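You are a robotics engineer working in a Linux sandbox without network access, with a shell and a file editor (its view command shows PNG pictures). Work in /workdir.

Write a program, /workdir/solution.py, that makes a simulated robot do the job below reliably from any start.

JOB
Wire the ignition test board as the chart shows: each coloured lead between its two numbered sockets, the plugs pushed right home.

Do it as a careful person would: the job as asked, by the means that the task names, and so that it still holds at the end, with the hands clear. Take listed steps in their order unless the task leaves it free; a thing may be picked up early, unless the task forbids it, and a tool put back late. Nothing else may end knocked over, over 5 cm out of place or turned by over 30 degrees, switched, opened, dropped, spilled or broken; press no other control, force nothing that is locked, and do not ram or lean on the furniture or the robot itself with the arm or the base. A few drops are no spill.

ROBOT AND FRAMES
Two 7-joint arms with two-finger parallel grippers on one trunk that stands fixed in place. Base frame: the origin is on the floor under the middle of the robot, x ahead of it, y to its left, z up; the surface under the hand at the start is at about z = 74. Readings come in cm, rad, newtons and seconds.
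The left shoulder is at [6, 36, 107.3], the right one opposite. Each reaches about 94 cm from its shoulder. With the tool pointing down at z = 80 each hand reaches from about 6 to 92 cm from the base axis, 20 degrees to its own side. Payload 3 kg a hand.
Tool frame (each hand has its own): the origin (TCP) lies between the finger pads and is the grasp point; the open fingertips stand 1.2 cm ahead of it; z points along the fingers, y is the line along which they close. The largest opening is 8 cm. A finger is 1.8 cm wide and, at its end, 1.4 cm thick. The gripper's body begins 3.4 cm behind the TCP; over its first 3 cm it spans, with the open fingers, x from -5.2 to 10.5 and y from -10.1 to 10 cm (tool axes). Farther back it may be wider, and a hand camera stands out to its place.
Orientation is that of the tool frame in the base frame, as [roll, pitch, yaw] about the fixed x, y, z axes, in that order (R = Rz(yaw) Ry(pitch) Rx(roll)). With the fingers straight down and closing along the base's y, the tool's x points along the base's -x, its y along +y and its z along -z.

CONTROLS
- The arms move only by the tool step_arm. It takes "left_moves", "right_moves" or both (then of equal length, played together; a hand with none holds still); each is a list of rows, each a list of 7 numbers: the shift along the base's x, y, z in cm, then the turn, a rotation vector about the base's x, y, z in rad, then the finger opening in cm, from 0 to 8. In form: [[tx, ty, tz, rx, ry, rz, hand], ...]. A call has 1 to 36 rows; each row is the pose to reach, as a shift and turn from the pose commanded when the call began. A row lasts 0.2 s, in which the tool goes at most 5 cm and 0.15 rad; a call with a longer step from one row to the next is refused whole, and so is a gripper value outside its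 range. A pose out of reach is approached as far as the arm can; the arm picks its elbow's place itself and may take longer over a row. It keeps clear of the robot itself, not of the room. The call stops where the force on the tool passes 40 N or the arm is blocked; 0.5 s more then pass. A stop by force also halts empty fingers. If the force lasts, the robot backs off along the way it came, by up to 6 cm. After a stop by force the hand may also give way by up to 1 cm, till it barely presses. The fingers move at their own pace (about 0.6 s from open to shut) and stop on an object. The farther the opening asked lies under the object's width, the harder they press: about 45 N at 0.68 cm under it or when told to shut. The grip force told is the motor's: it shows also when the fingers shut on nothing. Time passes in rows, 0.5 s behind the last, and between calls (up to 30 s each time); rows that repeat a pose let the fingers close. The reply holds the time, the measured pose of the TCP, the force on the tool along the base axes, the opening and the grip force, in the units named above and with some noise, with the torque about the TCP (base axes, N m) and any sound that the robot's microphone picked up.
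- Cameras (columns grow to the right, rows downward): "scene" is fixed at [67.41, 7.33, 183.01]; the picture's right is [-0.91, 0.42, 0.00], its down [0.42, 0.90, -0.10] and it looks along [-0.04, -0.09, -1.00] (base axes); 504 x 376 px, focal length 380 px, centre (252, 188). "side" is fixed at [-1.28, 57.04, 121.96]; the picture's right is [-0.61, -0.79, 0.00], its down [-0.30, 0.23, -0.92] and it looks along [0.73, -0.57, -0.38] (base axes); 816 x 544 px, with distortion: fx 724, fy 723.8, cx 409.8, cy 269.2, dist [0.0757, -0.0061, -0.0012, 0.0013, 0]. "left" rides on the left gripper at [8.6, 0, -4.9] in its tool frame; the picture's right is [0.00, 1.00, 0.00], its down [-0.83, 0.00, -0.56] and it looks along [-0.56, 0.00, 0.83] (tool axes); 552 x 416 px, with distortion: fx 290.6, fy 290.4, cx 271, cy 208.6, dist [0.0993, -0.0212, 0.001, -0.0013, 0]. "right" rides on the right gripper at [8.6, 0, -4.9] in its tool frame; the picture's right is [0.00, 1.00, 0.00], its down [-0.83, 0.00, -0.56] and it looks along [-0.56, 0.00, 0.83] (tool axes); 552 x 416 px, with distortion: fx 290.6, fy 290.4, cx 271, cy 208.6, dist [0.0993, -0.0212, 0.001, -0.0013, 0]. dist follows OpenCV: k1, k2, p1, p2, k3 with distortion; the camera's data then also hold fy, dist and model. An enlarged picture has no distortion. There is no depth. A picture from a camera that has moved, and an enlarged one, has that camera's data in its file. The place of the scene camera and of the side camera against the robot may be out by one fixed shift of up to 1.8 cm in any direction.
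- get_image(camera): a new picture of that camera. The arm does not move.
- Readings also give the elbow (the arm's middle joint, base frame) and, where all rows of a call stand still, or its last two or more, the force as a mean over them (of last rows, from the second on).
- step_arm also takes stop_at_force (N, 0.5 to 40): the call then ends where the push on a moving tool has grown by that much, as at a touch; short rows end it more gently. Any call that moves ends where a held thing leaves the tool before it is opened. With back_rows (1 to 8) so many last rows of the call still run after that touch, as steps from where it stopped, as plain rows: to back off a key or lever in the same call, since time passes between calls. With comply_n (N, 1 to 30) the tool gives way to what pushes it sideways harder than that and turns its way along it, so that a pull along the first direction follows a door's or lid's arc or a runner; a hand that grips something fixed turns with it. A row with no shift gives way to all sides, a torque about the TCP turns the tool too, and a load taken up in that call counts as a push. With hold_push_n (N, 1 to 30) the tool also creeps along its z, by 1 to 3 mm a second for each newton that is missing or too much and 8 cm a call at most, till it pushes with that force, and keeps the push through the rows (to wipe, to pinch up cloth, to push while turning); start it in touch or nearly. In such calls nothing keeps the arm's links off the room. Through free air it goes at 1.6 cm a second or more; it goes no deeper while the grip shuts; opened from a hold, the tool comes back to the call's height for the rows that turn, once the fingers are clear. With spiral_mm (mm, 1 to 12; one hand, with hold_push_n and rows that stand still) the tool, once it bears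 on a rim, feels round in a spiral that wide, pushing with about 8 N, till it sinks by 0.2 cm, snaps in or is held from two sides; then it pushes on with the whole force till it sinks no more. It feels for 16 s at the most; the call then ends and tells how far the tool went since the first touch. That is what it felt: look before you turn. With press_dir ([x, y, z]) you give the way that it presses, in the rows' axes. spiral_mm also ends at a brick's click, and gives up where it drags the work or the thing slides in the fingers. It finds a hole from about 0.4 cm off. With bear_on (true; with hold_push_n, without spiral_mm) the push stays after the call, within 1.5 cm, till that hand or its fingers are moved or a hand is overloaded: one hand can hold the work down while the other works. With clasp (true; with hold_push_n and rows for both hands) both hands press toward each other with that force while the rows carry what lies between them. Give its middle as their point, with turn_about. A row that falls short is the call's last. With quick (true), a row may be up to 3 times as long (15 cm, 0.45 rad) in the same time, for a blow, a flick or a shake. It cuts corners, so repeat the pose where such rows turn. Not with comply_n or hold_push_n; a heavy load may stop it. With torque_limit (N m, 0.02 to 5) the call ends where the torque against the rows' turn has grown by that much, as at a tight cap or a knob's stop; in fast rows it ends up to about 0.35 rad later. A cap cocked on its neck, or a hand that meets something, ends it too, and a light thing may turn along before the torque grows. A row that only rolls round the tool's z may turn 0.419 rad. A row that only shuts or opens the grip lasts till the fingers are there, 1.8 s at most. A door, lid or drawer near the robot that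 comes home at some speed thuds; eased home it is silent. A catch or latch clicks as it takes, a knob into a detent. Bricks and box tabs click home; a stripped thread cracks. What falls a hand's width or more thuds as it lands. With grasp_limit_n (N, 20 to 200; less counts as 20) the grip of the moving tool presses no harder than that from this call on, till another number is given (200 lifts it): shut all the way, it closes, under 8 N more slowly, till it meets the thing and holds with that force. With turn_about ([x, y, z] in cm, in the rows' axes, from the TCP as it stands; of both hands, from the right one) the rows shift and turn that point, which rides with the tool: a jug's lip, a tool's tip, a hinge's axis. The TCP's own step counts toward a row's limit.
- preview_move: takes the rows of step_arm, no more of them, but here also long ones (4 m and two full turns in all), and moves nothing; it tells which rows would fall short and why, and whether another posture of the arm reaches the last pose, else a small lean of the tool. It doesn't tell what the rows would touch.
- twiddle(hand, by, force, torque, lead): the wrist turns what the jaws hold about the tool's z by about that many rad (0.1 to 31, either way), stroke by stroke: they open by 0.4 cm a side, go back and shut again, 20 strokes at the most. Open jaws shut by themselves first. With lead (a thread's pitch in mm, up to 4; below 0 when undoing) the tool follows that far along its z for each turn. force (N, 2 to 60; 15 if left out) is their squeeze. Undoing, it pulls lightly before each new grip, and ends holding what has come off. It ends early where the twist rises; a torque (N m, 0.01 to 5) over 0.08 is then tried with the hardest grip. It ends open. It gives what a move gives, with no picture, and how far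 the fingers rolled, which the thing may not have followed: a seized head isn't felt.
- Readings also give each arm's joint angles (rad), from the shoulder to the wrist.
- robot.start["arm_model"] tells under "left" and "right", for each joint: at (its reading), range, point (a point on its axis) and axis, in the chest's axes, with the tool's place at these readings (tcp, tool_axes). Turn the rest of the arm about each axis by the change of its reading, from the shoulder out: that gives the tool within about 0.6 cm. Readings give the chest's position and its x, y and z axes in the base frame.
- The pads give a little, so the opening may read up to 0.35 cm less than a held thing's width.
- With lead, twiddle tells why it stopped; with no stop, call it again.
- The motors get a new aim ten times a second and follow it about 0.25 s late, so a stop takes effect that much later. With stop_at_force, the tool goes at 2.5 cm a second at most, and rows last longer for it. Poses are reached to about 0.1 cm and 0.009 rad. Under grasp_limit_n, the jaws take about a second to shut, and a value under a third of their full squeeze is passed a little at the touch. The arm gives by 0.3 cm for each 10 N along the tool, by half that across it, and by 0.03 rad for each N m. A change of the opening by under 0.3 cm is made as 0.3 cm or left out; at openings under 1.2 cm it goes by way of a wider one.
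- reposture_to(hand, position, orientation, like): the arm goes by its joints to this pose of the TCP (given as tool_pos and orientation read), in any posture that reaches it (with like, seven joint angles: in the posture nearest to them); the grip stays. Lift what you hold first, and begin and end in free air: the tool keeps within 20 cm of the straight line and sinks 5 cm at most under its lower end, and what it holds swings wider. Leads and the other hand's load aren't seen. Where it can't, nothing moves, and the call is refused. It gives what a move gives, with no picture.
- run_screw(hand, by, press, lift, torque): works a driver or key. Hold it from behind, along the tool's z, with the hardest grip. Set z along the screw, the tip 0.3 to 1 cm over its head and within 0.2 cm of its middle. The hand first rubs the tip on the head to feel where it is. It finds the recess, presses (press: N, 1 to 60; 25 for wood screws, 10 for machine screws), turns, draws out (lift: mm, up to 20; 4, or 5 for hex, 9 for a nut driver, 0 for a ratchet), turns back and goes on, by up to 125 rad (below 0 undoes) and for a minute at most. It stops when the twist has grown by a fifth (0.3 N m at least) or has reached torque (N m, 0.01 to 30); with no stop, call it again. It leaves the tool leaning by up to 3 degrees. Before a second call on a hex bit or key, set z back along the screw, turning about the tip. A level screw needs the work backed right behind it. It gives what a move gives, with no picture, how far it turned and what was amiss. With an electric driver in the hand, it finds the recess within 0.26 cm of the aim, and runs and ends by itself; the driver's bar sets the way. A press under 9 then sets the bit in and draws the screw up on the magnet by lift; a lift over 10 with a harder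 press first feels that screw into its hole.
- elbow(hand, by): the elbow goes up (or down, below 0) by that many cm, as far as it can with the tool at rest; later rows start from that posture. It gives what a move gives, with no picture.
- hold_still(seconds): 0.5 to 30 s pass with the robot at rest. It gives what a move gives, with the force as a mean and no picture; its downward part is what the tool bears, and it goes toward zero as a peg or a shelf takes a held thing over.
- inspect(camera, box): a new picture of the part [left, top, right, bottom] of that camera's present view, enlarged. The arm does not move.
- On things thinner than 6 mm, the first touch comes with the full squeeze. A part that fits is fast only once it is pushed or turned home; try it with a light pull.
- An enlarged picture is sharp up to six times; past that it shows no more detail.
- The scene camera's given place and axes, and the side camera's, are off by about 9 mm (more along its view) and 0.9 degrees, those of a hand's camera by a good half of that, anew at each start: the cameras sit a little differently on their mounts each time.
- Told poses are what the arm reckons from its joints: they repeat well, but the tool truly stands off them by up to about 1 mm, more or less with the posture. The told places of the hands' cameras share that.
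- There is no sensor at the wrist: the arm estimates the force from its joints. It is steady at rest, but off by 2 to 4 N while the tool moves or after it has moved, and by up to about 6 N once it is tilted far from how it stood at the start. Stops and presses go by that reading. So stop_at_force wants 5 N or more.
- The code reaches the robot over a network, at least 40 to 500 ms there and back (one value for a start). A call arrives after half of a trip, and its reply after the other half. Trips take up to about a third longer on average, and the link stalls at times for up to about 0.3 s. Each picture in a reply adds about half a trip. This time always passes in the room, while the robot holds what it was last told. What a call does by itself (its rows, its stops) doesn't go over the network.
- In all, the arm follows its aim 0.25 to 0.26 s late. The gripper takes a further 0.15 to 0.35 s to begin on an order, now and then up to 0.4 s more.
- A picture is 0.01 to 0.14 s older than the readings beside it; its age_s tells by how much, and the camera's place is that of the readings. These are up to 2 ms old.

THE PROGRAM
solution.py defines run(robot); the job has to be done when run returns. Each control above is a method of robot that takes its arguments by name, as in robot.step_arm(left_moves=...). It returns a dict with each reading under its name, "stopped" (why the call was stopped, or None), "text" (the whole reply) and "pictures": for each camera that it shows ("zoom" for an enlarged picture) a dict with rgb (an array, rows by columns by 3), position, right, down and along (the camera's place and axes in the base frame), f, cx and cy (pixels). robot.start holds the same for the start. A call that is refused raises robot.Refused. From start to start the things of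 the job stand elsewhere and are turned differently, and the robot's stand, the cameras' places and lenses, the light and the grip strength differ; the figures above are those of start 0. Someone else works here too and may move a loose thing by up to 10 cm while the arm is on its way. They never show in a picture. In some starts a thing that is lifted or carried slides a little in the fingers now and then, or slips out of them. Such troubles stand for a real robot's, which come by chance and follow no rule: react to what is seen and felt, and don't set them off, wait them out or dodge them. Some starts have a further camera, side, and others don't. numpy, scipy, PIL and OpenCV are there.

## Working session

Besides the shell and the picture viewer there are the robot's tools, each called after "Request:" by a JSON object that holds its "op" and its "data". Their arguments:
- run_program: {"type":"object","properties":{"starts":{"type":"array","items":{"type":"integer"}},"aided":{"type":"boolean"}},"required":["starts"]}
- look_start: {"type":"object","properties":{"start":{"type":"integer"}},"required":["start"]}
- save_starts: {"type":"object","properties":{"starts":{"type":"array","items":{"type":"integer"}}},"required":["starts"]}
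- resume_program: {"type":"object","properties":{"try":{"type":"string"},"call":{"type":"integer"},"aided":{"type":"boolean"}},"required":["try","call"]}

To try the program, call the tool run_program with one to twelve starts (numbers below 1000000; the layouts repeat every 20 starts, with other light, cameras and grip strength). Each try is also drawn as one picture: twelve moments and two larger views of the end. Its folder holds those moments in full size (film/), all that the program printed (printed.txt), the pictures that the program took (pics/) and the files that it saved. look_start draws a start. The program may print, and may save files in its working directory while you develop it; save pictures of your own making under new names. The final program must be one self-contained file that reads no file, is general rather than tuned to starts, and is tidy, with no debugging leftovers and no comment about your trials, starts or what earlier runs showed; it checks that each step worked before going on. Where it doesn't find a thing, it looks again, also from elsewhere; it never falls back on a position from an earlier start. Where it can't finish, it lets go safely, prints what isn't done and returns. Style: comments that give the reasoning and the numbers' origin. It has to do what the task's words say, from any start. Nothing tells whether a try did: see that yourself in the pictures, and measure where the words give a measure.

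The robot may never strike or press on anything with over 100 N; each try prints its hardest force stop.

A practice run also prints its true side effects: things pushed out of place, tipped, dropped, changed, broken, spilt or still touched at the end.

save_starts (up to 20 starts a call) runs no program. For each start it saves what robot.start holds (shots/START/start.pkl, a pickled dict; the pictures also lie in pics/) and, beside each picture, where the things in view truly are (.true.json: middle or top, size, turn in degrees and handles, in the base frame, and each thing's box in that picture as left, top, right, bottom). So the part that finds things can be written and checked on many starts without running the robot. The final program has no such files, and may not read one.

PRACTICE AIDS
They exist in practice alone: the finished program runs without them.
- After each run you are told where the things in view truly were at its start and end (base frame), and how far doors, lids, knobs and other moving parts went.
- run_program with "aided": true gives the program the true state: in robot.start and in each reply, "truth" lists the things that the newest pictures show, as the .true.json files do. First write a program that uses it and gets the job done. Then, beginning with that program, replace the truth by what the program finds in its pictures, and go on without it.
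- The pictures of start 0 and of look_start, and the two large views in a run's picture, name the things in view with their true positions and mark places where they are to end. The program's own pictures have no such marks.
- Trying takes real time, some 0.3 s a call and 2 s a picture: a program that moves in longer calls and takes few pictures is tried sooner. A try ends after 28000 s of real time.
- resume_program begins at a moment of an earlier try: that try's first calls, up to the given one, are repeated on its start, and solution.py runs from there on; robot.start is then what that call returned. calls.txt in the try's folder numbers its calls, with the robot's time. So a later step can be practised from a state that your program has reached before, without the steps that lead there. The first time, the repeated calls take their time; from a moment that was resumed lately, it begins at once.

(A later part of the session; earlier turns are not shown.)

```bash
cd /workdir; ls; ls src dev; wc -l src/*.py; cat dev/build.sh; cat dev/hook.py
```

```text
__pycache__
dev
pics
runs
shots
solution.py
src
start0
v
dev:
base0.py
build.sh
geo0.py
hook.py
kin.py
lg.py
m.py
mock.py
mont.py
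replay.py
res.py
t1.py
t10.py
t11.py
t12.py
t13.py
t14.py
t15.py
t16.py
t2.py
t3.py
t4.py
t5.py
t6.py
t7.py
t8.py
t9.py
truths.py
x1.py
x2.py
x3.py

src:
a_base.py
b_survey.py
c_chart.py
d_room.py
e_find.py
f_pick.py
g_turn.py
h_insert.py
i_main.py
  374 src/a_base.py
  166 src/b_survey.py
   88 src/c_chart.py
   94 src/d_room.py
  153 src/e_find.py
  151 src/f_pick.py
   87 src/g_turn.py
  204 src/h_insert.py
  121 src/i_main.py
 1438 total
#!/bin/sh
# usage: build.sh [extra files]  -> solution.py with the development hook
cd /workdir && cat src/*.py "$@" dev/hook.py > solution.py && python3 -m py_compile solution.py

# ---- development only: records every reply, sends prints to a file
import sys as _sys, pickle as _pickle, time as _time, traceback as _tb, os as _os
np.set_printoptions(precision=3, suppress=True, linewidth=170)
class _Rec:
    def __init__(s, robot):
        s._r = robot; s.start = robot.start; s.Refused = robot.Refused; s.n = 0; s.f = open('rec.pkl', 'wb'); s.t = 0; s.truth = robot.start.get('truth')
        s.put('start', {}, robot.start)
    def put(s, name, kw, r):
        r = dict(r)
        if 'pictures' in r: r['pictures'] = {c: {k: v for k, v in p.items() if k != 'rgb'} for c, p in r['pictures'].items()}
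        _pickle.dump((s.n, name, kw, r), s.f); s.f.flush()
    def __getattr__(s, name):
        def f(**kw):
            r = getattr(s._r, name)(**kw); s.n += 1; s.put(name, kw, r); s.t = r.get('t', s.t)
            if r.get('pictures'): s.truth = r.get('truth')
            return r
        return f
REC = None
def note(*a):
    print(f'[{REC.n} {REC.t:.0f}s]' if REC else '', *[round(float(v), 3) if isinstance(v, (float, np.floating)) else v for v in a])
def true_plugs(colour):
    return [(t['centre'], t['tilt']) for t in (REC.truth or []) if t['name'] == colour + ' plug'] if REC else []
def save_cal(board, hands, chart):
    _pickle.dump((board.origin, board.axes, {h.name: h.mount_error for h in hands}, {h.name: h.cream for h in hands}, chart.origin, chart.axes), open('cal.pkl', 'wb'))
_run = run
def run(robot):
    global REC
    out = _sys.stdout; _sys.stdout = open('my.txt', 'w', buffering=1); REC = _Rec(robot); t0 = _time.process_time()
    try: _run(REC)
    except Exception:
        _tb.print_exc(file=_sys.stdout); print('CRASH', _tb.format_exc()[-300:], file=out)
    print('cpu', round(_time.process_time() - t0, 1)); _sys.stdout = out
```

```bash
cd /workdir; cat src/a_base.py
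```

```text
"""Wires the ignition test board as its chart shows."""
import contextlib
import functools
import itertools

import cv2
import numpy as np
from scipy.optimize import least_squares, linear_sum_assignment
from scipy.sparse.csgraph import dijkstra
from scipy.spatial.distance import cdist
from scipy.spatial.transform import Rotation

UP = np.array([0.0, 0.0, 1.0])


class Trouble(Exception):
    """A step did not work; the caller decides whether to try again."""


# ---------------------------------------------------------------- geometry

def turn(axis, degrees):
    return Rotation.from_euler(axis, degrees, degrees=True).as_matrix()


def tool_axes(yaw, lean=0.0):
    """Axes of a tool whose camera looks along the heading `yaw` (degrees).

    With lean 0 the fingers point straight down. A positive lean swings them
    toward the heading and lowers the camera, a negative one raises it.
    """
    return turn("z", yaw) @ turn("y", -lean) @ np.diag([-1.0, 1.0, -1.0])


def yaw_and_lean(pose):
    yaw = heading(pose.axes[:, 1]) - 90
    return yaw, np.degrees(np.arctan2(pose.axes[:, 2] @ level(yaw), -pose.axes[2, 2]))


def unit(v):
    v = np.asarray(v, float)
    return v / np.maximum(np.linalg.norm(v, axis=-1, keepdims=True), 1e-9)


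def dot(a, b):
    return np.sum(a * b, axis=-1)


def heading(v):
    return np.degrees(np.arctan2(v[1], v[0]))


def level(degrees):
    """Horizontal unit vectors with these headings."""
    angle = np.radians(degrees)
    return np.stack([np.cos(angle), np.sin(angle), 0 * angle], axis=-1)


class Frame:
    """A place and three axes, given in the base frame."""

    def __init__(self, origin, axes):
        self.origin = np.array(origin, float)
        self.axes = np.array(axes, float)

    def to_base(self, points):
        return np.asarray(points, float) @ self.axes.T + self.origin

    def to_local(self, points):
        return (np.asarray(points, float) - self.origin) @ self.axes

    def shifted(self, by):
        return Frame(self.origin + by, self.axes)

    @staticmethod
    def placing(local_point, at, axes):
        """The frame with these axes that has its point `local_point` at `at`."""
        return Frame(np.asarray(at, float) - axes @ np.asarray(local_point, float), axes)


def grid(xs, ys, z=0.0):
    """Points of a plane as an array of len(xs) rows and len(ys) columns."""
    x, y = np.meshgrid(xs, ys, indexing="ij")
    return np.stack([x, y, np.full(x.shape, z)], axis=-1)


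def disc(outer, inner=-1.0):
    """Structuring element: a disc or a ring, radii in pixels."""
    reach = np.arange(-int(outer), int(outer) + 1)
    r = np.hypot(*np.meshgrid(reach, reach))
    return ((r <= outer) & (r > inner)).astype(np.uint8)


def corners(low, high):
    return np.array(list(itertools.product(*zip(low, high))), float)


def wrap(degrees, middle=0.0):
    """The same angle within half a turn of `middle`."""
    return (degrees - middle + 180) % 360 - 180 + middle


def ramp(value, low, high):
    return np.clip((value - low) / (high - low), 0, 1)


def climb(score, start, steps, rounds, reach=2):
    """Best parameters near `start` and their score, by a grid that halves each round.

    `score` rates many parameter rows at once.
    """
    best, steps = np.array(start, float), np.array(steps, float)
    for _ in range(rounds):
        offsets = np.array(list(itertools.product(range(-reach, reach + 1), repeat=len(best))))
        trials = best + offsets * steps
        values = score(trials)
        best, steps, reach = trials[values.argmax()], steps / 2, min(reach, 2)
    return best, values.max()


# ---------------------------------------------------------------- pictures

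HUES = ("red", "blue", "yellow", "green")
COLOURS = HUES + ("white", "black")


def hue_maps(relative):
    """Likeness to each hue and to no hue at all, and the log brightness.

    Colours come relative to the cream of the socket blocks, which takes out the
    camera's cast. In log(R/G), log(G/B) the wood then lies at (0.17, 0.2), red at
    (0.9, 0), blue (-0.35, -0.6), yellow (0.1, 0.9), green (-0.7, 0.4), and white and
    black near (-0.04, -0.08). The limits lie about half way between.
    """
    logs = np.log(relative + 0.04).astype(np.float32)
    u, v = logs[..., 0] - logs[..., 1], logs[..., 1] - logs[..., 2]
    return {"red": ramp(u - abs(v), 0.25, 0.6),
            "blue": ramp(-v - 0.3 * u, 0.3, 0.5),
            "yellow": ramp(v - abs(u - 0.1), 0.3, 0.58),
            "green": ramp(v - 2 * u, 0.3, 0.7) * ramp(-u, 0.1, 0.25),
            "plain": 1 - ramp(np.hypot(u + 0.04, v + 0.08), 0.17, 0.29)}, logs.mean(axis=-1)


class View:
    """A hand camera's picture, with the error of the camera's mount taken out."""

    def __init__(self, picture, hand):
        self.rgb = picture["rgb"].astype(np.float32)
        told = np.array([picture["right"], picture["down"], picture["along"]], float).T
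        self.told = Frame(picture["position"], Rotation.from_matrix(told).as_matrix())
        self.focal = np.array([picture["f"], picture.get("fy", picture["f"])])
        self.centre = np.array([picture["cx"], picture["cy"]])
        self.dist = np.array(picture.get("dist", np.zeros(5)), float)
        self.hand, self.tool, self.opening = hand, hand.pose, hand.width
        self.correct(hand.mount_error)

    def correct(self, error):
        self.camera = Frame(self.told.to_base(error[:3]),
                            self.told.axes @ Rotation.from_rotvec(error[3:]).as_matrix())

    def project(self, points):
        """Pixels of base-frame points; far outside the picture for those not in view."""
        q = self.camera.to_local(points)
        depth = np.maximum(q[..., 2], 1e-6)
        x, y = q[..., 0] / depth, q[..., 1] / depth
        r2 = np.minimum(x * x + y * y, 2.5)  # the lens polynomial folds back farther out
        k1, k2, p1, p2, k3 = self.dist
        radial = 1 + r2 * (k1 + r2 * (k2 + r2 * k3))
        bent = np.stack([x * radial + 2 * p1 * x * y + p2 * (r2 + 2 * x * x),
                         y * radial + 2 * p2 * x * y + p1 * (r2 + 2 * y * y)], axis=-1)
        return np.where(r2[..., None] < 2.5, bent * self.focal + self.centre, -1e4)

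    def sample(self, image, points):
        """Values of `image` (laid out like the picture) at these points; NaN outside."""
        pixels = self.project(points).astype(np.float32)
        flat = pixels.reshape(-1, 2)
        padded = np.pad(flat, ((0, -len(flat) % 256), (0, 0))).reshape(-1, 256, 2)
        values = cv2.remap(image, padded, None, cv2.INTER_LINEAR, borderValue=(np.nan,) * 4)
        return values.reshape(-1, *image.shape[2:])[:len(flat)].reshape(
            pixels.shape[:-1] + image.shape[2:])

    def without_fingers(self, image):
        """A copy of `image` with NaN where the camera's own fingers are."""
        hidden = np.zeros(image.shape[:2], np.uint8)
        for side in (-1, 1):
            inner = self.opening / 2 - 0.2
            finger = np.vstack([corners((-1.1, inner, 1.4), (1.1, inner + 1.9, -0.7)),
                                corners((-1.4, inner, -2.2), (1.4, inner + 3.1, -3.4))])
            pixels = self.project(self.tool.to_base(finger * (1, side, 1)))
            pixels = pixels[pixels[:, 0] > -1e3].astype(np.int32)
            cv2.fillConvexPoly(hidden, cv2.convexHull(pixels), 1)
        result = image.copy()
        result[hidden > 0] = np.nan
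        return result

    def grey(self):
        return self.without_fingers(self.rgb.mean(axis=2))

    def tints(self):
        """For each lead colour and for "wood", how much each pixel looks like it, 0 to 1."""
        hues, light = hue_maps(self.rgb / self.hand.cream)
        wood = 1.001 - np.max(list(hues.values()), axis=0)
        # White and black count against the wood near by, so that shadows do not matter.
        light -= cv2.blur(light * wood, (121, 121)) / cv2.blur(wood, (121, 121))
        # Blur takes the plain hue from a thin cord, but leaves it bright or dark. A glint
        # on black plastic is about as bright as the wood.
        plain, hueless = hues.pop("plain"), 1 - np.max(list(hues.values()), axis=0)
        hues.update(white=np.maximum(plain * ramp(light, 0.1, 0.35), hueless * ramp(light, 0.35, 0.7)),
                    black=np.maximum(plain * ramp(light, 0.2, -0.1), hueless * ramp(light, -0.25, -0.55)),
                    wood=wood)
        return {name: self.without_fingers(cv2.GaussianBlur(image, (0, 0), 0.7))
                for name, image in hues.items()}


# ---------------------------------------------------------------- the robot

ROW_SHIFT = 4.5     # cm a row; the robot allows 5
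ROW_TURN = 0.135    # rad a row; the robot allows 0.15
ROW_ROLL = 0.35     # rad a row about the fingers' own axis; the robot allows 0.419
MAX_ROWS = 36
SHOULDER = np.array([6.0, 36.0, 107.3])
CAMERA = np.array([8.6, 0.0, -4.9])     # in the tool frame


class Hand:
    """One arm with its gripper and camera. `side` is 1 for the left, -1 for the right."""

    def __init__(self, robot, name, side):
        self.robot, self.name, self.side = robot, name, side
        self.shoulder = SHOULDER * (1, side, 1)
        self.reading = robot.start
        self.opening = min(8.0, self.width)
        self.mount_error = np.zeros(6)
        self.cream = np.full(3, 200.0)  # how its camera sees the socket blocks
        self.other = None
        self.view = View(robot.start["pictures"][name], self)

    @property
    def pose(self):
        return Frame(self.reading[self.name + "_tool_pos"],
                     Rotation.from_euler("xyz", self.reading[self.name + "_orientation"]).as_matrix())

    @property
    def width(self):
        return self.reading[self.name + "_width"]

    @property
    def force(self):
        return np.array(self.reading[self.name + "_contact_force"])

    def call(self, control, **arguments):
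        try:
            self.reading = self.other.reading = control(**arguments)
        except self.robot.Refused as refusal:
            raise Trouble(f"{self.name} hand: {refusal}") from refusal
        return self.reading

    def path(self, targets, speed):
        """Poses, one a row, along straight lines through the targets."""
        poses, last = [], self.pose
        for target in targets:
            shift = target.origin - last.origin
            spin = Rotation.from_matrix(target.axes @ last.axes.T).as_rotvec()
            rolls = not shift.any() and np.allclose(target.axes[:, 2], last.axes[:, 2])
            count = max(1, int(np.ceil(max(
                np.linalg.norm(shift) / speed,
                np.linalg.norm(spin) / (ROW_ROLL if rolls else ROW_TURN)))))
            poses += [Frame(last.origin + shift * k / count,
                            Rotation.from_rotvec(spin * k / count).as_matrix() @ last.axes)
                      for k in range(1, count + 1)]
            last = target
        return poses

    def rows(self, poses):
        start = self.pose
        return [[*map(float, pose.origin - start.origin),
                 *map(float, Rotation.from_matrix(pose.axes @ start.axes.T).as_rotvec()),
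                 float(self.opening)] for pose in poses]

    def move(self, *targets, opening=None, speed=ROW_SHIFT):
        """Goes through the targets in free air; raises Trouble if it does not get there."""
        if opening is not None:
            self.opening = opening
        poses = self.path(targets, speed)
        while poses:
            rows = self.rows(poses[:MAX_ROWS])
            # A row's turn is a rotation vector, which flips over at half a turn.
            rows = rows[:1] + list(itertools.takewhile(
                lambda row: np.linalg.norm(row[3:6]) < 2.9, rows[1:]))
            reply = self.call(self.robot.step_arm, **{self.name + "_moves": rows})
            goal, poses = poses[len(rows) - 1], poses[len(rows):]
            if reply["stopped"]:
                raise Trouble(f"{self.name} hand: {reply['stopped']}")
            if "out of reach" in reply["text"] and self.distance_to(goal) > 0.5:
                raise Trouble(f"the {self.name} hand cannot reach {np.round(goal.origin)}")
            if poses:
                poses = self.path(poses[:1], ROW_SHIFT) + poses[1:]

    def easiest_yaw(self, place):
        """The middle of the wrist's range there; it turns 164 degrees either way."""
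        return heading(place - self.shoulder) - 45 * self.side

    def wrist_turn(self, pose):
        return abs(wrap(yaw_and_lean(pose)[0] - self.easiest_yaw(pose.origin)))

    def travel(self, *targets, **options):
        """Like move, but the wrist turns the way round that its range allows."""
        def values(pose):
            yaw, lean = yaw_and_lean(pose)
            return np.array([*pose.origin, wrap(yaw, self.easiest_yaw(pose.origin)), lean])

        poses = []
        for start, end in itertools.pairwise(map(values, (self.pose, *targets))):
            parts = int(abs(end - start)[3:].max() / 50) + 1
            poses += [Frame(step[:3], tool_axes(*step[3:]))
                      for step in np.linspace(start, end, parts + 1)[1:]]
        self.move(*poses, **options)

    def raise_elbow(self):
        """Close to the shoulder the arm swings its elbow aside; this puts it back on top."""
        wrist = self.pose.to_base((0, 0, -21))
        aside = unit(np.cross(UP, wrist - self.shoulder))
        off = (self.reading[self.name + "_elbow"] - self.shoulder) @ aside
        if abs(off) > 10:
            with contextlib.suppress(Trouble):
                self.call(self.robot.elbow, hand=self.name, by=25)
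            note("elbow", self.name, off, (self.reading[self.name + "_elbow"] - self.shoulder) @ aside, self.reading[self.name + "_joint angles"])

    def distance_to(self, target):
        """How far the hand is from a pose; a turn counts as its arc at 5 cm."""
        spin = Rotation.from_matrix(target.axes @ self.pose.axes.T).magnitude()
        return max(np.linalg.norm(target.origin - self.pose.origin), 5 * spin)

    def settle(self, target, within=0.05):
        """A move ends some 0.1 cm off; repeating it takes that out."""
        for _ in range(2):
            if self.distance_to(target) > within:
                self.move(target)

    def grip(self, opening):
        self.opening = opening
        still = [0.0] * 6 + [float(opening)]
        self.call(self.robot.step_arm, **{self.name + "_moves": [still, still]})
        return self.width

    def feel(self, target, force, step=0.25):
        """Moves slowly toward the target; True if that force stopped it on the way."""
        rows = self.rows(self.path([target], step)[:MAX_ROWS])
        reply = self.call(self.robot.step_arm, stop_at_force=force,
                          **{self.name + "_moves": rows})
        return bool(reply["stopped"])

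    def look(self):
        picture = self.robot.get_image(camera=self.name)["pictures"][self.name]
        self.view = View(picture, self)
        return self.view

    def zoom(self, point, span):
        """An enlarged picture that is `span` cm high at that point."""
        last = self.view
        last.correct(self.mount_error)
        point = last.tool.to_base(self.pose.to_local(point))  # the camera rides with the tool
        size = np.array(last.rgb.shape[1::-1], float)
        scale = span * last.focal[1] / last.camera.to_local(point)[2] / size[1]
        half = size * np.clip(scale, 1 / 6, 0.9) / 2
        middle = np.clip(last.project(point), half, size - half - 1)
        box = [int(v) for v in (*(middle - half), *(middle + half))]
        return View(self.robot.inspect(camera=self.name, box=box)["pictures"]["zoom"], self)

    def home(self):
        """In front of its own shoulder, clear of the bench and of the other arm."""
        return Frame((42, 40 * self.side, 102), tool_axes(0))
```

```bash
cd /workdir; cat src/b_survey.py src/c_chart.py src/d_room.py
```

```text
# ---------------------------------------------------------------- the board

# The board's make, measured in pictures. Its frame has the origin in the mouth of
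# socket 9, x toward the chart and y to the left.
SOCKETS = {1: (8, 16.2), 2: (8, 12.8), 3: (8, 9.4), 4: (9.8, -1.7), 5: (8, -13.2),
           6: (0, 14.5), 7: (0, 11.1), 8: (0, 3.4), 9: (0, 0), 10: (0, -3.4),
           11: (0, -6.8), 12: (0, -13.2)}
HOLES = np.array([(*xy, 0.0) for xy in SOCKETS.values()])
SOCKET_HEIGHT = 4.0                         # above the bench
PLATE = ((-3.0, -18.4), (17.8, 18.8))       # low and high corner
BLOCK = ((-2.7, -1.7), (1.3, 1.7))          # the cream block round each hole


def rough_board(view, bench_z):
    """The board's frame to about a centimetre, from the pattern of cream blocks."""
    step = 0.4
    xs, ys = np.arange(15, 90, step), np.arange(-55, 55, step)
    plan = view.sample(view.grey(), grid(xs, ys, bench_z + SOCKET_HEIGHT))
    plan = np.nan_to_num(plan, nan=np.nanmedian(plan))
    reach = np.arange(-24, 24, step)
    middle = np.array([4.0, 0.0, 0.0])
    best = (0.0, None)
    for yaw in range(-45, 46, 3):
        local = (grid(reach, reach) @ turn("z", yaw) + middle)[..., :2]
        plate = np.all((local > PLATE[0]) & (local < (12, PLATE[1][1])), axis=-1)
        beside = local[..., None, :] - HOLES[:, :2]
        cream = np.all((beside > BLOCK[0]) & (beside < BLOCK[1]), axis=-1).any(axis=-1)
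        pattern = ((cream - cream[plate].mean()) * plate).astype(np.float32)
        # Normalised by the picture's spread over the plate alone.
        total, mean, square = (cv2.filter2D(image, -1, kernel) for image, kernel in (
            (plan, pattern), (plan, plate / plate.sum()), (plan * plan, plate / plate.sum())))
        match = total / np.sqrt(np.maximum(square - mean * mean, 100)
                                * plate.sum() * np.sum(pattern ** 2))
        i, j = np.unravel_index(match.argmax(), match.shape)
        if match[i, j] > best[0]:
            best = (match[i, j], Frame.placing(middle, (xs[i], ys[j], bench_z + SOCKET_HEIGHT),
                                               turn("z", yaw)))
    note("rough", best[0])
    return best[1] if best[0] > 0.45 else None


def spot_contrast(plan, step, radius):
    """How much darker a full disc is than the whole ring round it, from 0 to 1.

    Strokes of print are too thin to fill the disc, or they cross the ring.
    """
    plan = np.nan_to_num(plan, nan=0.0)
    inside = cv2.dilate(plan, disc(0.45 * radius / step))
    ring = cv2.erode(plan, disc(2.0 * radius / step, 1.6 * radius / step))
    return np.maximum(ring - inside, 0) / np.maximum(ring, 30)


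def hole_middle(view, guess, search):
    """Middle of the socket hole near `guess`, in that level plane, or None."""
    step = 0.025
    reach = np.arange(-search - 0.7, search + 0.7, step)
    points = guess + grid(reach, reach)
    plan = view.sample(view.grey(), points)
    contrast = spot_contrast(cv2.GaussianBlur(plan, (0, 0), 1), step, 0.33)
    away = np.linalg.norm(points - guess, axis=-1)
    contrast[away > search] = 0
    if contrast.max() < 0.15:
        return None
    middle = points[contrast > 0.7 * contrast.max()].mean(axis=0)
    for _ in range(3):
        away = np.linalg.norm(points - middle, axis=-1)
        cream = np.nanmedian(plan[(away > 0.5) & (away < 0.65)])
        inside = np.nanmedian(plan[away < 0.2])
        # Saturating early keeps glints on the metal rim from pulling the middle aside.
        dark = np.nan_to_num(np.clip(2 * (cream - plan) / (cream - inside) - 0.4, 0, 1))
        dark *= away < 0.5
        if not dark.any():
            return None
        middle = np.average(points.reshape(-1, 3), axis=0, weights=dark.ravel())
    return middle


def see_holes(view, board):
    """(socket index, pixel) of the holes in a picture, the board being known roughly."""
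    step, search = 0.06, 2.5
    xs, ys = np.arange(-4, 14, step), np.arange(-18, 21, step)
    plan = view.sample(view.grey(), board.to_base(grid(xs, ys)))
    contrast = cv2.dilate(spot_contrast(plan, step, 0.33), disc(0.4 / step))
    # One shift has to explain all the holes, so that none is taken for its neighbour.
    n = int(search / step)
    cells = np.round((HOLES[:, :2] - (xs[0], ys[0])) / step).astype(int)
    votes = sum(contrast[i - n:i + n + 1, j - n:j + n + 1] for i, j in cells)
    votes = cv2.GaussianBlur(votes, (0, 0), 0.2 / step)
    shift = (np.array(np.unravel_index(votes.argmax(), votes.shape)) - n) * step
    middles = [hole_middle(view, board.to_base(hole + (*shift, 0)), 0.7) for hole in HOLES]
    return [(index, view.project(middle)) for index, middle in enumerate(middles)
            if middle is not None]


def adjust(board, sightings, hands):
    """Fits the board's frame and both camera mounts to all sightings of the holes."""
    def unpack(x):
        for hand, error in zip(hands, x[4:].reshape(-1, 6)):
            hand.mount_error = error.copy()
        return Frame(x[:3], turn("z", x[3]))

    def misses(x):
        holes = unpack(x).to_base(HOLES)
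        parts = []
        for view, seen in sightings:
            view.correct(view.hand.mount_error)
            indices, pixels = zip(*seen)
            parts.append((view.project(holes[list(indices)]) - pixels).ravel())
        # The task gives the mounts' error as about 0.5 cm and 0.5 degrees.
        prior = x[4:] / np.tile([0.5] * 3 + [0.009] * 3, len(hands))
        return np.concatenate(parts + [0.3 * prior])

    first = np.concatenate([board.origin, [heading(board.axes[:, 0])]]
                           + [hand.mount_error for hand in hands])
    fit = least_squares(misses, first, loss="soft_l1", f_scale=0.5, x_scale="jac")
    return unpack(fit.x), np.sqrt(np.mean(np.minimum(fit.fun ** 2, 4)))


# Tool place over the board (x, y toward the hand's own side, z), yaw and lean of the
# pictures that calibrate a camera. Only wide turns about two axes tell the mount's
# offset from the board's place.
CALIBRATION_POSES = [((4, 0, 20), 0, -28), ((3, 7, 13), 0, 10), ((5, -3, 14), 55, 0),
                     ((5, 4, 16), -60, -10), ((6, 12, 14), -105, 0)]


def survey_board(hands):
    """Finds the board, and calibrates both hand cameras on its holes."""
    bench_z = 74.0  # as the task states; the fit below refines it
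    board = None
    for y, lean in ((0, -10), (15, -20), (-15, -20), (0, 5)):
        hands[0].move(Frame((36, y, 108), tool_axes(0, lean)), opening=8)
        board = rough_board(hands[0].look(), bench_z)
        if board is not None:
            break
    if board is None:
        raise Trouble("the board is not to be seen")

    views = []
    for nudge in (0, 3):
        for hand in hands:
            for (x, y, z), yaw, lean in CALIBRATION_POSES:
                pose = Frame(board.to_base((x, (y + nudge) * hand.side, z + nudge)),
                             tool_axes(yaw * hand.side, lean))
                hand.move(pose, pose)
                views.append(hand.look())
            hand.move(hand.home())
        # A mount that is far out hides some holes at first; each fit brings more in.
        for _ in range(3):
            for view in views:
                view.correct(view.hand.mount_error)
            sightings = [(view, see_holes(view, board)) for view in views]
            sightings = [(view, seen) for view, seen in sightings if len(seen) >= 3]
            if sightings:
                board, error = adjust(board, sightings, hands)
        counts = [sum(len(seen) for view, seen in sightings if view.hand is hand)
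                  for hand in hands]
        note("board", board.origin, heading(board.axes[:, 0]), counts, error, [hand.mount_error for hand in hands])
        if min(counts) >= 30 and error < 0.8:  # pixels; the arm's own error makes up to 0.5
            for hand in hands:
                cream = np.vstack([view.sample(view.rgb, board.to_base(HOLES + (0.8, 0.8, 0)))
                                   for view in views if view.hand is hand])
                # The darker ones, since a camera may be at its limit on the brightest.
                hand.cream = np.nanpercentile(cream, 25, axis=0)
            return board
    raise Trouble("the board's sockets could not be made out")

# ---------------------------------------------------------------- the chart

# The chart's frame has the origin in the middle of its foot, x up the sheet and y to
# the left. Its diagram is a plan of the board with a dot for each socket. The sizes
# are measured in pictures.
CHART_SIZE = (30.0, 42.0)
CHART_LEAN = 18
WALL_BEHIND_CHART = 11.2    # the chart stands against the wall
DOTS = HOLES * (0.915, 1, 0) + (13.8, -0.37, 0)
AROUND = level(np.arange(0, 360, 45))


def chart_frame(x, y, yaw, bench_z):
    return Frame((x, y, bench_z), turn("z", yaw) @ turn("y", CHART_LEAN - 90))


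def dot_contrast(view, grey, places, axes):
    """How much darker than the paper round them dots at these places are, from 0 to 1."""
    inside, ring = (view.sample(grey, places[..., None, :] + radius * AROUND[1::2] @ axes.T)
                    for radius in (0.27, 0.85))  # slantwise, where no line leaves a dot
    return np.nan_to_num(np.clip(1 - inside.mean(axis=-1) / ring.min(axis=-1), 0, 1))


def find_chart(view, board):
    """The chart's frame, from the pattern of its dots, or None."""
    grey = cv2.GaussianBlur(view.grey(), (0, 0), 1)
    bench_z = board.origin[2] - SOCKET_HEIGHT

    def score(trials):
        values = np.zeros(len(trials))
        for yaw in np.unique(trials[:, 2]):
            these = trials[:, 2] == yaw
            chart = chart_frame(0, 0, yaw, bench_z)
            places = chart.to_base(DOTS) + (trials[these] * (1, 1, 0))[:, None]
            values[these] = dot_contrast(view, grey, places, chart.axes).mean(axis=1)
        return values

    behind = board.to_base((22, 0, 0))  # the search covers 7 cm round this, and 10 degrees
    best, value = climb(score, (*behind[:2], 0), (0.35, 0.35, 0.5), 3, reach=20)
    note("chart", best - (*behind[:2], 0), value)
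    return chart_frame(*best, bench_z) if value > 0.35 else None


def line_colours(view, chart, dot_place):
    """How well each lead colour fits the line that leaves a dot of the diagram."""
    reach = np.arange(-1.2, 1.2, 0.04)
    patch = dot_place + grid(reach, reach)
    plan = np.nan_to_num(view.sample(view.grey(), chart.to_base(patch)), nan=255)
    round_dark = cv2.filter2D(plan, -1, disc(0.48 / 0.04).astype(np.float32))
    middle = patch.reshape(-1, 3)[round_dark.argmin()]
    paper = np.median(view.sample(view.rgb, chart.to_base(middle + 0.85 * AROUND[1::2])), axis=0)
    # Cuts across the four ways out, on both sides of the outline of the dot's box.
    # A dot's radius is 0.5 cm, and a line is 0.3 cm wide inside its casing.
    ways, across = AROUND[::2, None], np.roll(AROUND[::2], 1, axis=0)[:, None]
    cuts = np.stack([view.sample(view.rgb, chart.to_base(
        middle + ways * np.array([[0.65], [1.0]]) + across * offset))
        for offset in np.arange(-7, 8) * 0.05]) / paper
    hues, light = hue_maps(cuts)
    core = light[6:9].mean(axis=0)
    casing = np.maximum(light[:6].min(axis=0), light[9:].min(axis=0))
    fits = {colour: hues[colour][6:9].mean(axis=0) for colour in HUES}
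    plain = 1 - np.max(list(fits.values()), axis=0)
    fits["white"] = plain * ramp(core - casing, 0.05, 0.25) * ramp(core, -0.6, -0.3)
    fits["black"] = plain * ramp(-core, 0.4, 0.8)
    return np.nan_to_num([fits[colour].min(axis=1).max() for colour in COLOURS])


def read_chart(hands, board):
    """The chart's frame, and the two sockets of each colour."""
    for hand, x, z, lean in ((hands[0], 3, 22, 42), (hands[1], 2, 22, 42), (hands[1], 5, 20, 45)):
        pose = Frame(board.to_base((x, 0, z)), tool_axes(0, lean))
        hand.move(pose, pose)
        chart = find_chart(hand.look(), board)
        fits = np.zeros((len(DOTS), len(COLOURS)))
        if chart is not None:
            for half in (DOTS[:, 1] > 1, DOTS[:, 1] <= 1):
                view = hand.zoom(chart.to_base((DOTS[half].min(0) + DOTS[half].max(0)) / 2), 17)
                fits[half] = [line_colours(view, chart, place) for place in DOTS[half]]
        hand.move(hand.home())
        # Each colour has two ends and each socket takes one.
        dots, ends = linear_sum_assignment(np.repeat(fits, 2, axis=1), maximize=True)
        note("fits", fits[dots, ends // 2].round(2), np.sort(fits, axis=1)[:, -2].round(2))
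        if fits[dots, ends // 2].min() > 0.4:
            numbers = np.array(list(SOCKETS))
            return chart, {colour: [int(number) for number in numbers[ends // 2 == k]]
                           for k, colour in enumerate(COLOURS)}
    raise Trouble("the chart could not be read")

# ---------------------------------------------------------------- what is in the way

# The board's parts in its frame, measured in pictures: low corner, high corner, round?
BOARD_PARTS = [((*PLATE[0], -4), (*PLATE[1], -2.1), False),
               ((9.5, 8.8, -4), (17.5, 16.8, 0), True),         # stator
               ((1.5, 9.6, -4), (4.8, 16, 0), False),           # heat sink
               ((1.7, -5.8, -4), (6, 2.4, 0), False),           # ignition unit
               ((11.5, -6, -4), (17, 4, 1.2), False),           # coil
               ((9.6, -17.3, -4), (17.8, -9.1, 2.2), True),     # lamp
               ((2.2, -14.6, -4), (4.4, -11.8, 0.9), False)]    # button, with 0.5 cm to spare
BOARD_PARTS += [(hole + (*BLOCK[0], -4), hole + (*BLOCK[1], 0), False) for hole in HOLES]
BENCH_DEPTH, BENCH_HALF_WIDTH = 38.0, 50.5      # from the wall, and from the chart's middle
NEAREST_X = 39.0
SILL_DEPTH, SILL_HEIGHT = 10.0, 44.0            # the window sill over the bench


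@functools.cache
def hand_shape(opening):
    """Balls (x, y, z, radius in the tool frame) that outline the gripper and wrist."""
    def sheet(xs, ys, z, radius=0.0):
        return [(x, y, z, radius) for x in xs for y in ys]

    balls = []
    for side in (-1, 1):
        for z, half, thick in ((1.2, 0.9, 1.5), (0.2, 0.9, 1.5), (-0.8, 1.0, 1.6), (-2.2, 1.2, 2.6)):
            balls += sheet((-half, 0, half), side * (opening / 2 + np.linspace(0, thick, 3)), z)
    for z in (-3.4, -6.0, -9.0):
        balls += sheet((-2, -1, 0, 1, 2), np.linspace(-10.2, 10.2, 21), z)
    for z in (-4.5, -8.4):
        balls += sheet((-5.2, -4), (-2.5, -1.2, 0, 1.2, 2.5), z)
    balls += [(9.3, 0, -6.3, 2.3)] + [(0, 0, z, 6.0) for z in (-14, -19, -24)]
    return np.array(balls)


class Bench:
    """Where the board, the chart and the wall are, and which sockets are filled."""

    def __init__(self, board, chart):
        self.board, self.chart = board, chart
        self.z = board.origin[2] - SOCKET_HEIGHT
        self.wall = chart.origin[0] + WALL_BEHIND_CHART
        self.seated = {}    # socket: the hand that pushed the plug home, and its pose then
        room = Frame((self.wall, chart.origin[1], self.z), np.eye(3))
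        half = CHART_SIZE[1] / 2
        self.solids = [(board, *part) for part in BOARD_PARTS] + [
            (chart, (0, -half, -20), (CHART_SIZE[0], half, 0.3), False),
            (room, (0, -200, 0), (50, 200, 200), False),
            (room, (-SILL_DEPTH, -200, SILL_HEIGHT), (50, 200, 200), False)]

    def hole(self, socket):
        return self.board.to_base((*SOCKETS[socket], 0))

    def distance(self, points):
        """From each point to the nearest fixed thing or seated plug, but for the bench top."""
        # A seated plug is 3.6 cm high, and its cord goes on upright for a bit.
        plugs = [(Frame(self.hole(socket), np.eye(3)), (-r, -r, 0), (r, r, top), True)
                 for socket in self.seated for r, top in ((0.6, 2.7), (0.3, 4.2))]
        nearest = np.inf
        for frame, low, high, is_round in self.solids + plugs:
            half = np.subtract(high, low) / 2
            offset = abs(frame.to_local(points) - low - half)
            if is_round:
                offset[..., 0], offset[..., 1] = np.hypot(offset[..., 0], offset[..., 1]), 0
            outside = offset - half
            nearest = np.minimum(nearest, np.linalg.norm(np.maximum(outside, 0), axis=-1)
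                                 + np.minimum(outside.max(axis=-1), 0))
        return nearest

    def clearance(self, poses, opening):
        """The least room round the hand in any of these poses."""
        balls = hand_shape(opening)
        return (self.distance(np.array([pose.to_base(balls[:, :3]) for pose in poses]))
                - balls[:, 3]).min()

    def is_bare(self, points):
        """Which points are over the bench top and beside everything that stands on it."""
        return ((self.distance(points) > 0.3) & (points[..., 0] > self.wall - BENCH_DEPTH)
                & (abs(points[..., 1] - self.chart.origin[1]) < BENCH_HALF_WIDTH))

    def beside(self, side, x, y, height):
        """A place on one side of the board: from socket 9 ahead and outward, over the bench."""
        return np.array([self.board.origin[0] + x, self.board.origin[1] + side * y, self.z + height])

    def way_down(self, pose):
        """Poses from free air down to a pose on the bench.

        High up, the hand has to stay out from under the sill (it is 11.5 cm wide from
        its middle), and the arm cannot fold much closer than x = 39.
        """
        x = pose.origin[0]
        shift = np.clip(x, NEAREST_X, self.wall - SILL_DEPTH - 11.5) - x
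        return [pose.shifted((shift, 0, 16)), pose.shifted((shift, 0, 10)),
                pose.shifted((0.3 * shift, 0, 7)), pose.shifted((0, 0, 3.5)), pose]
```

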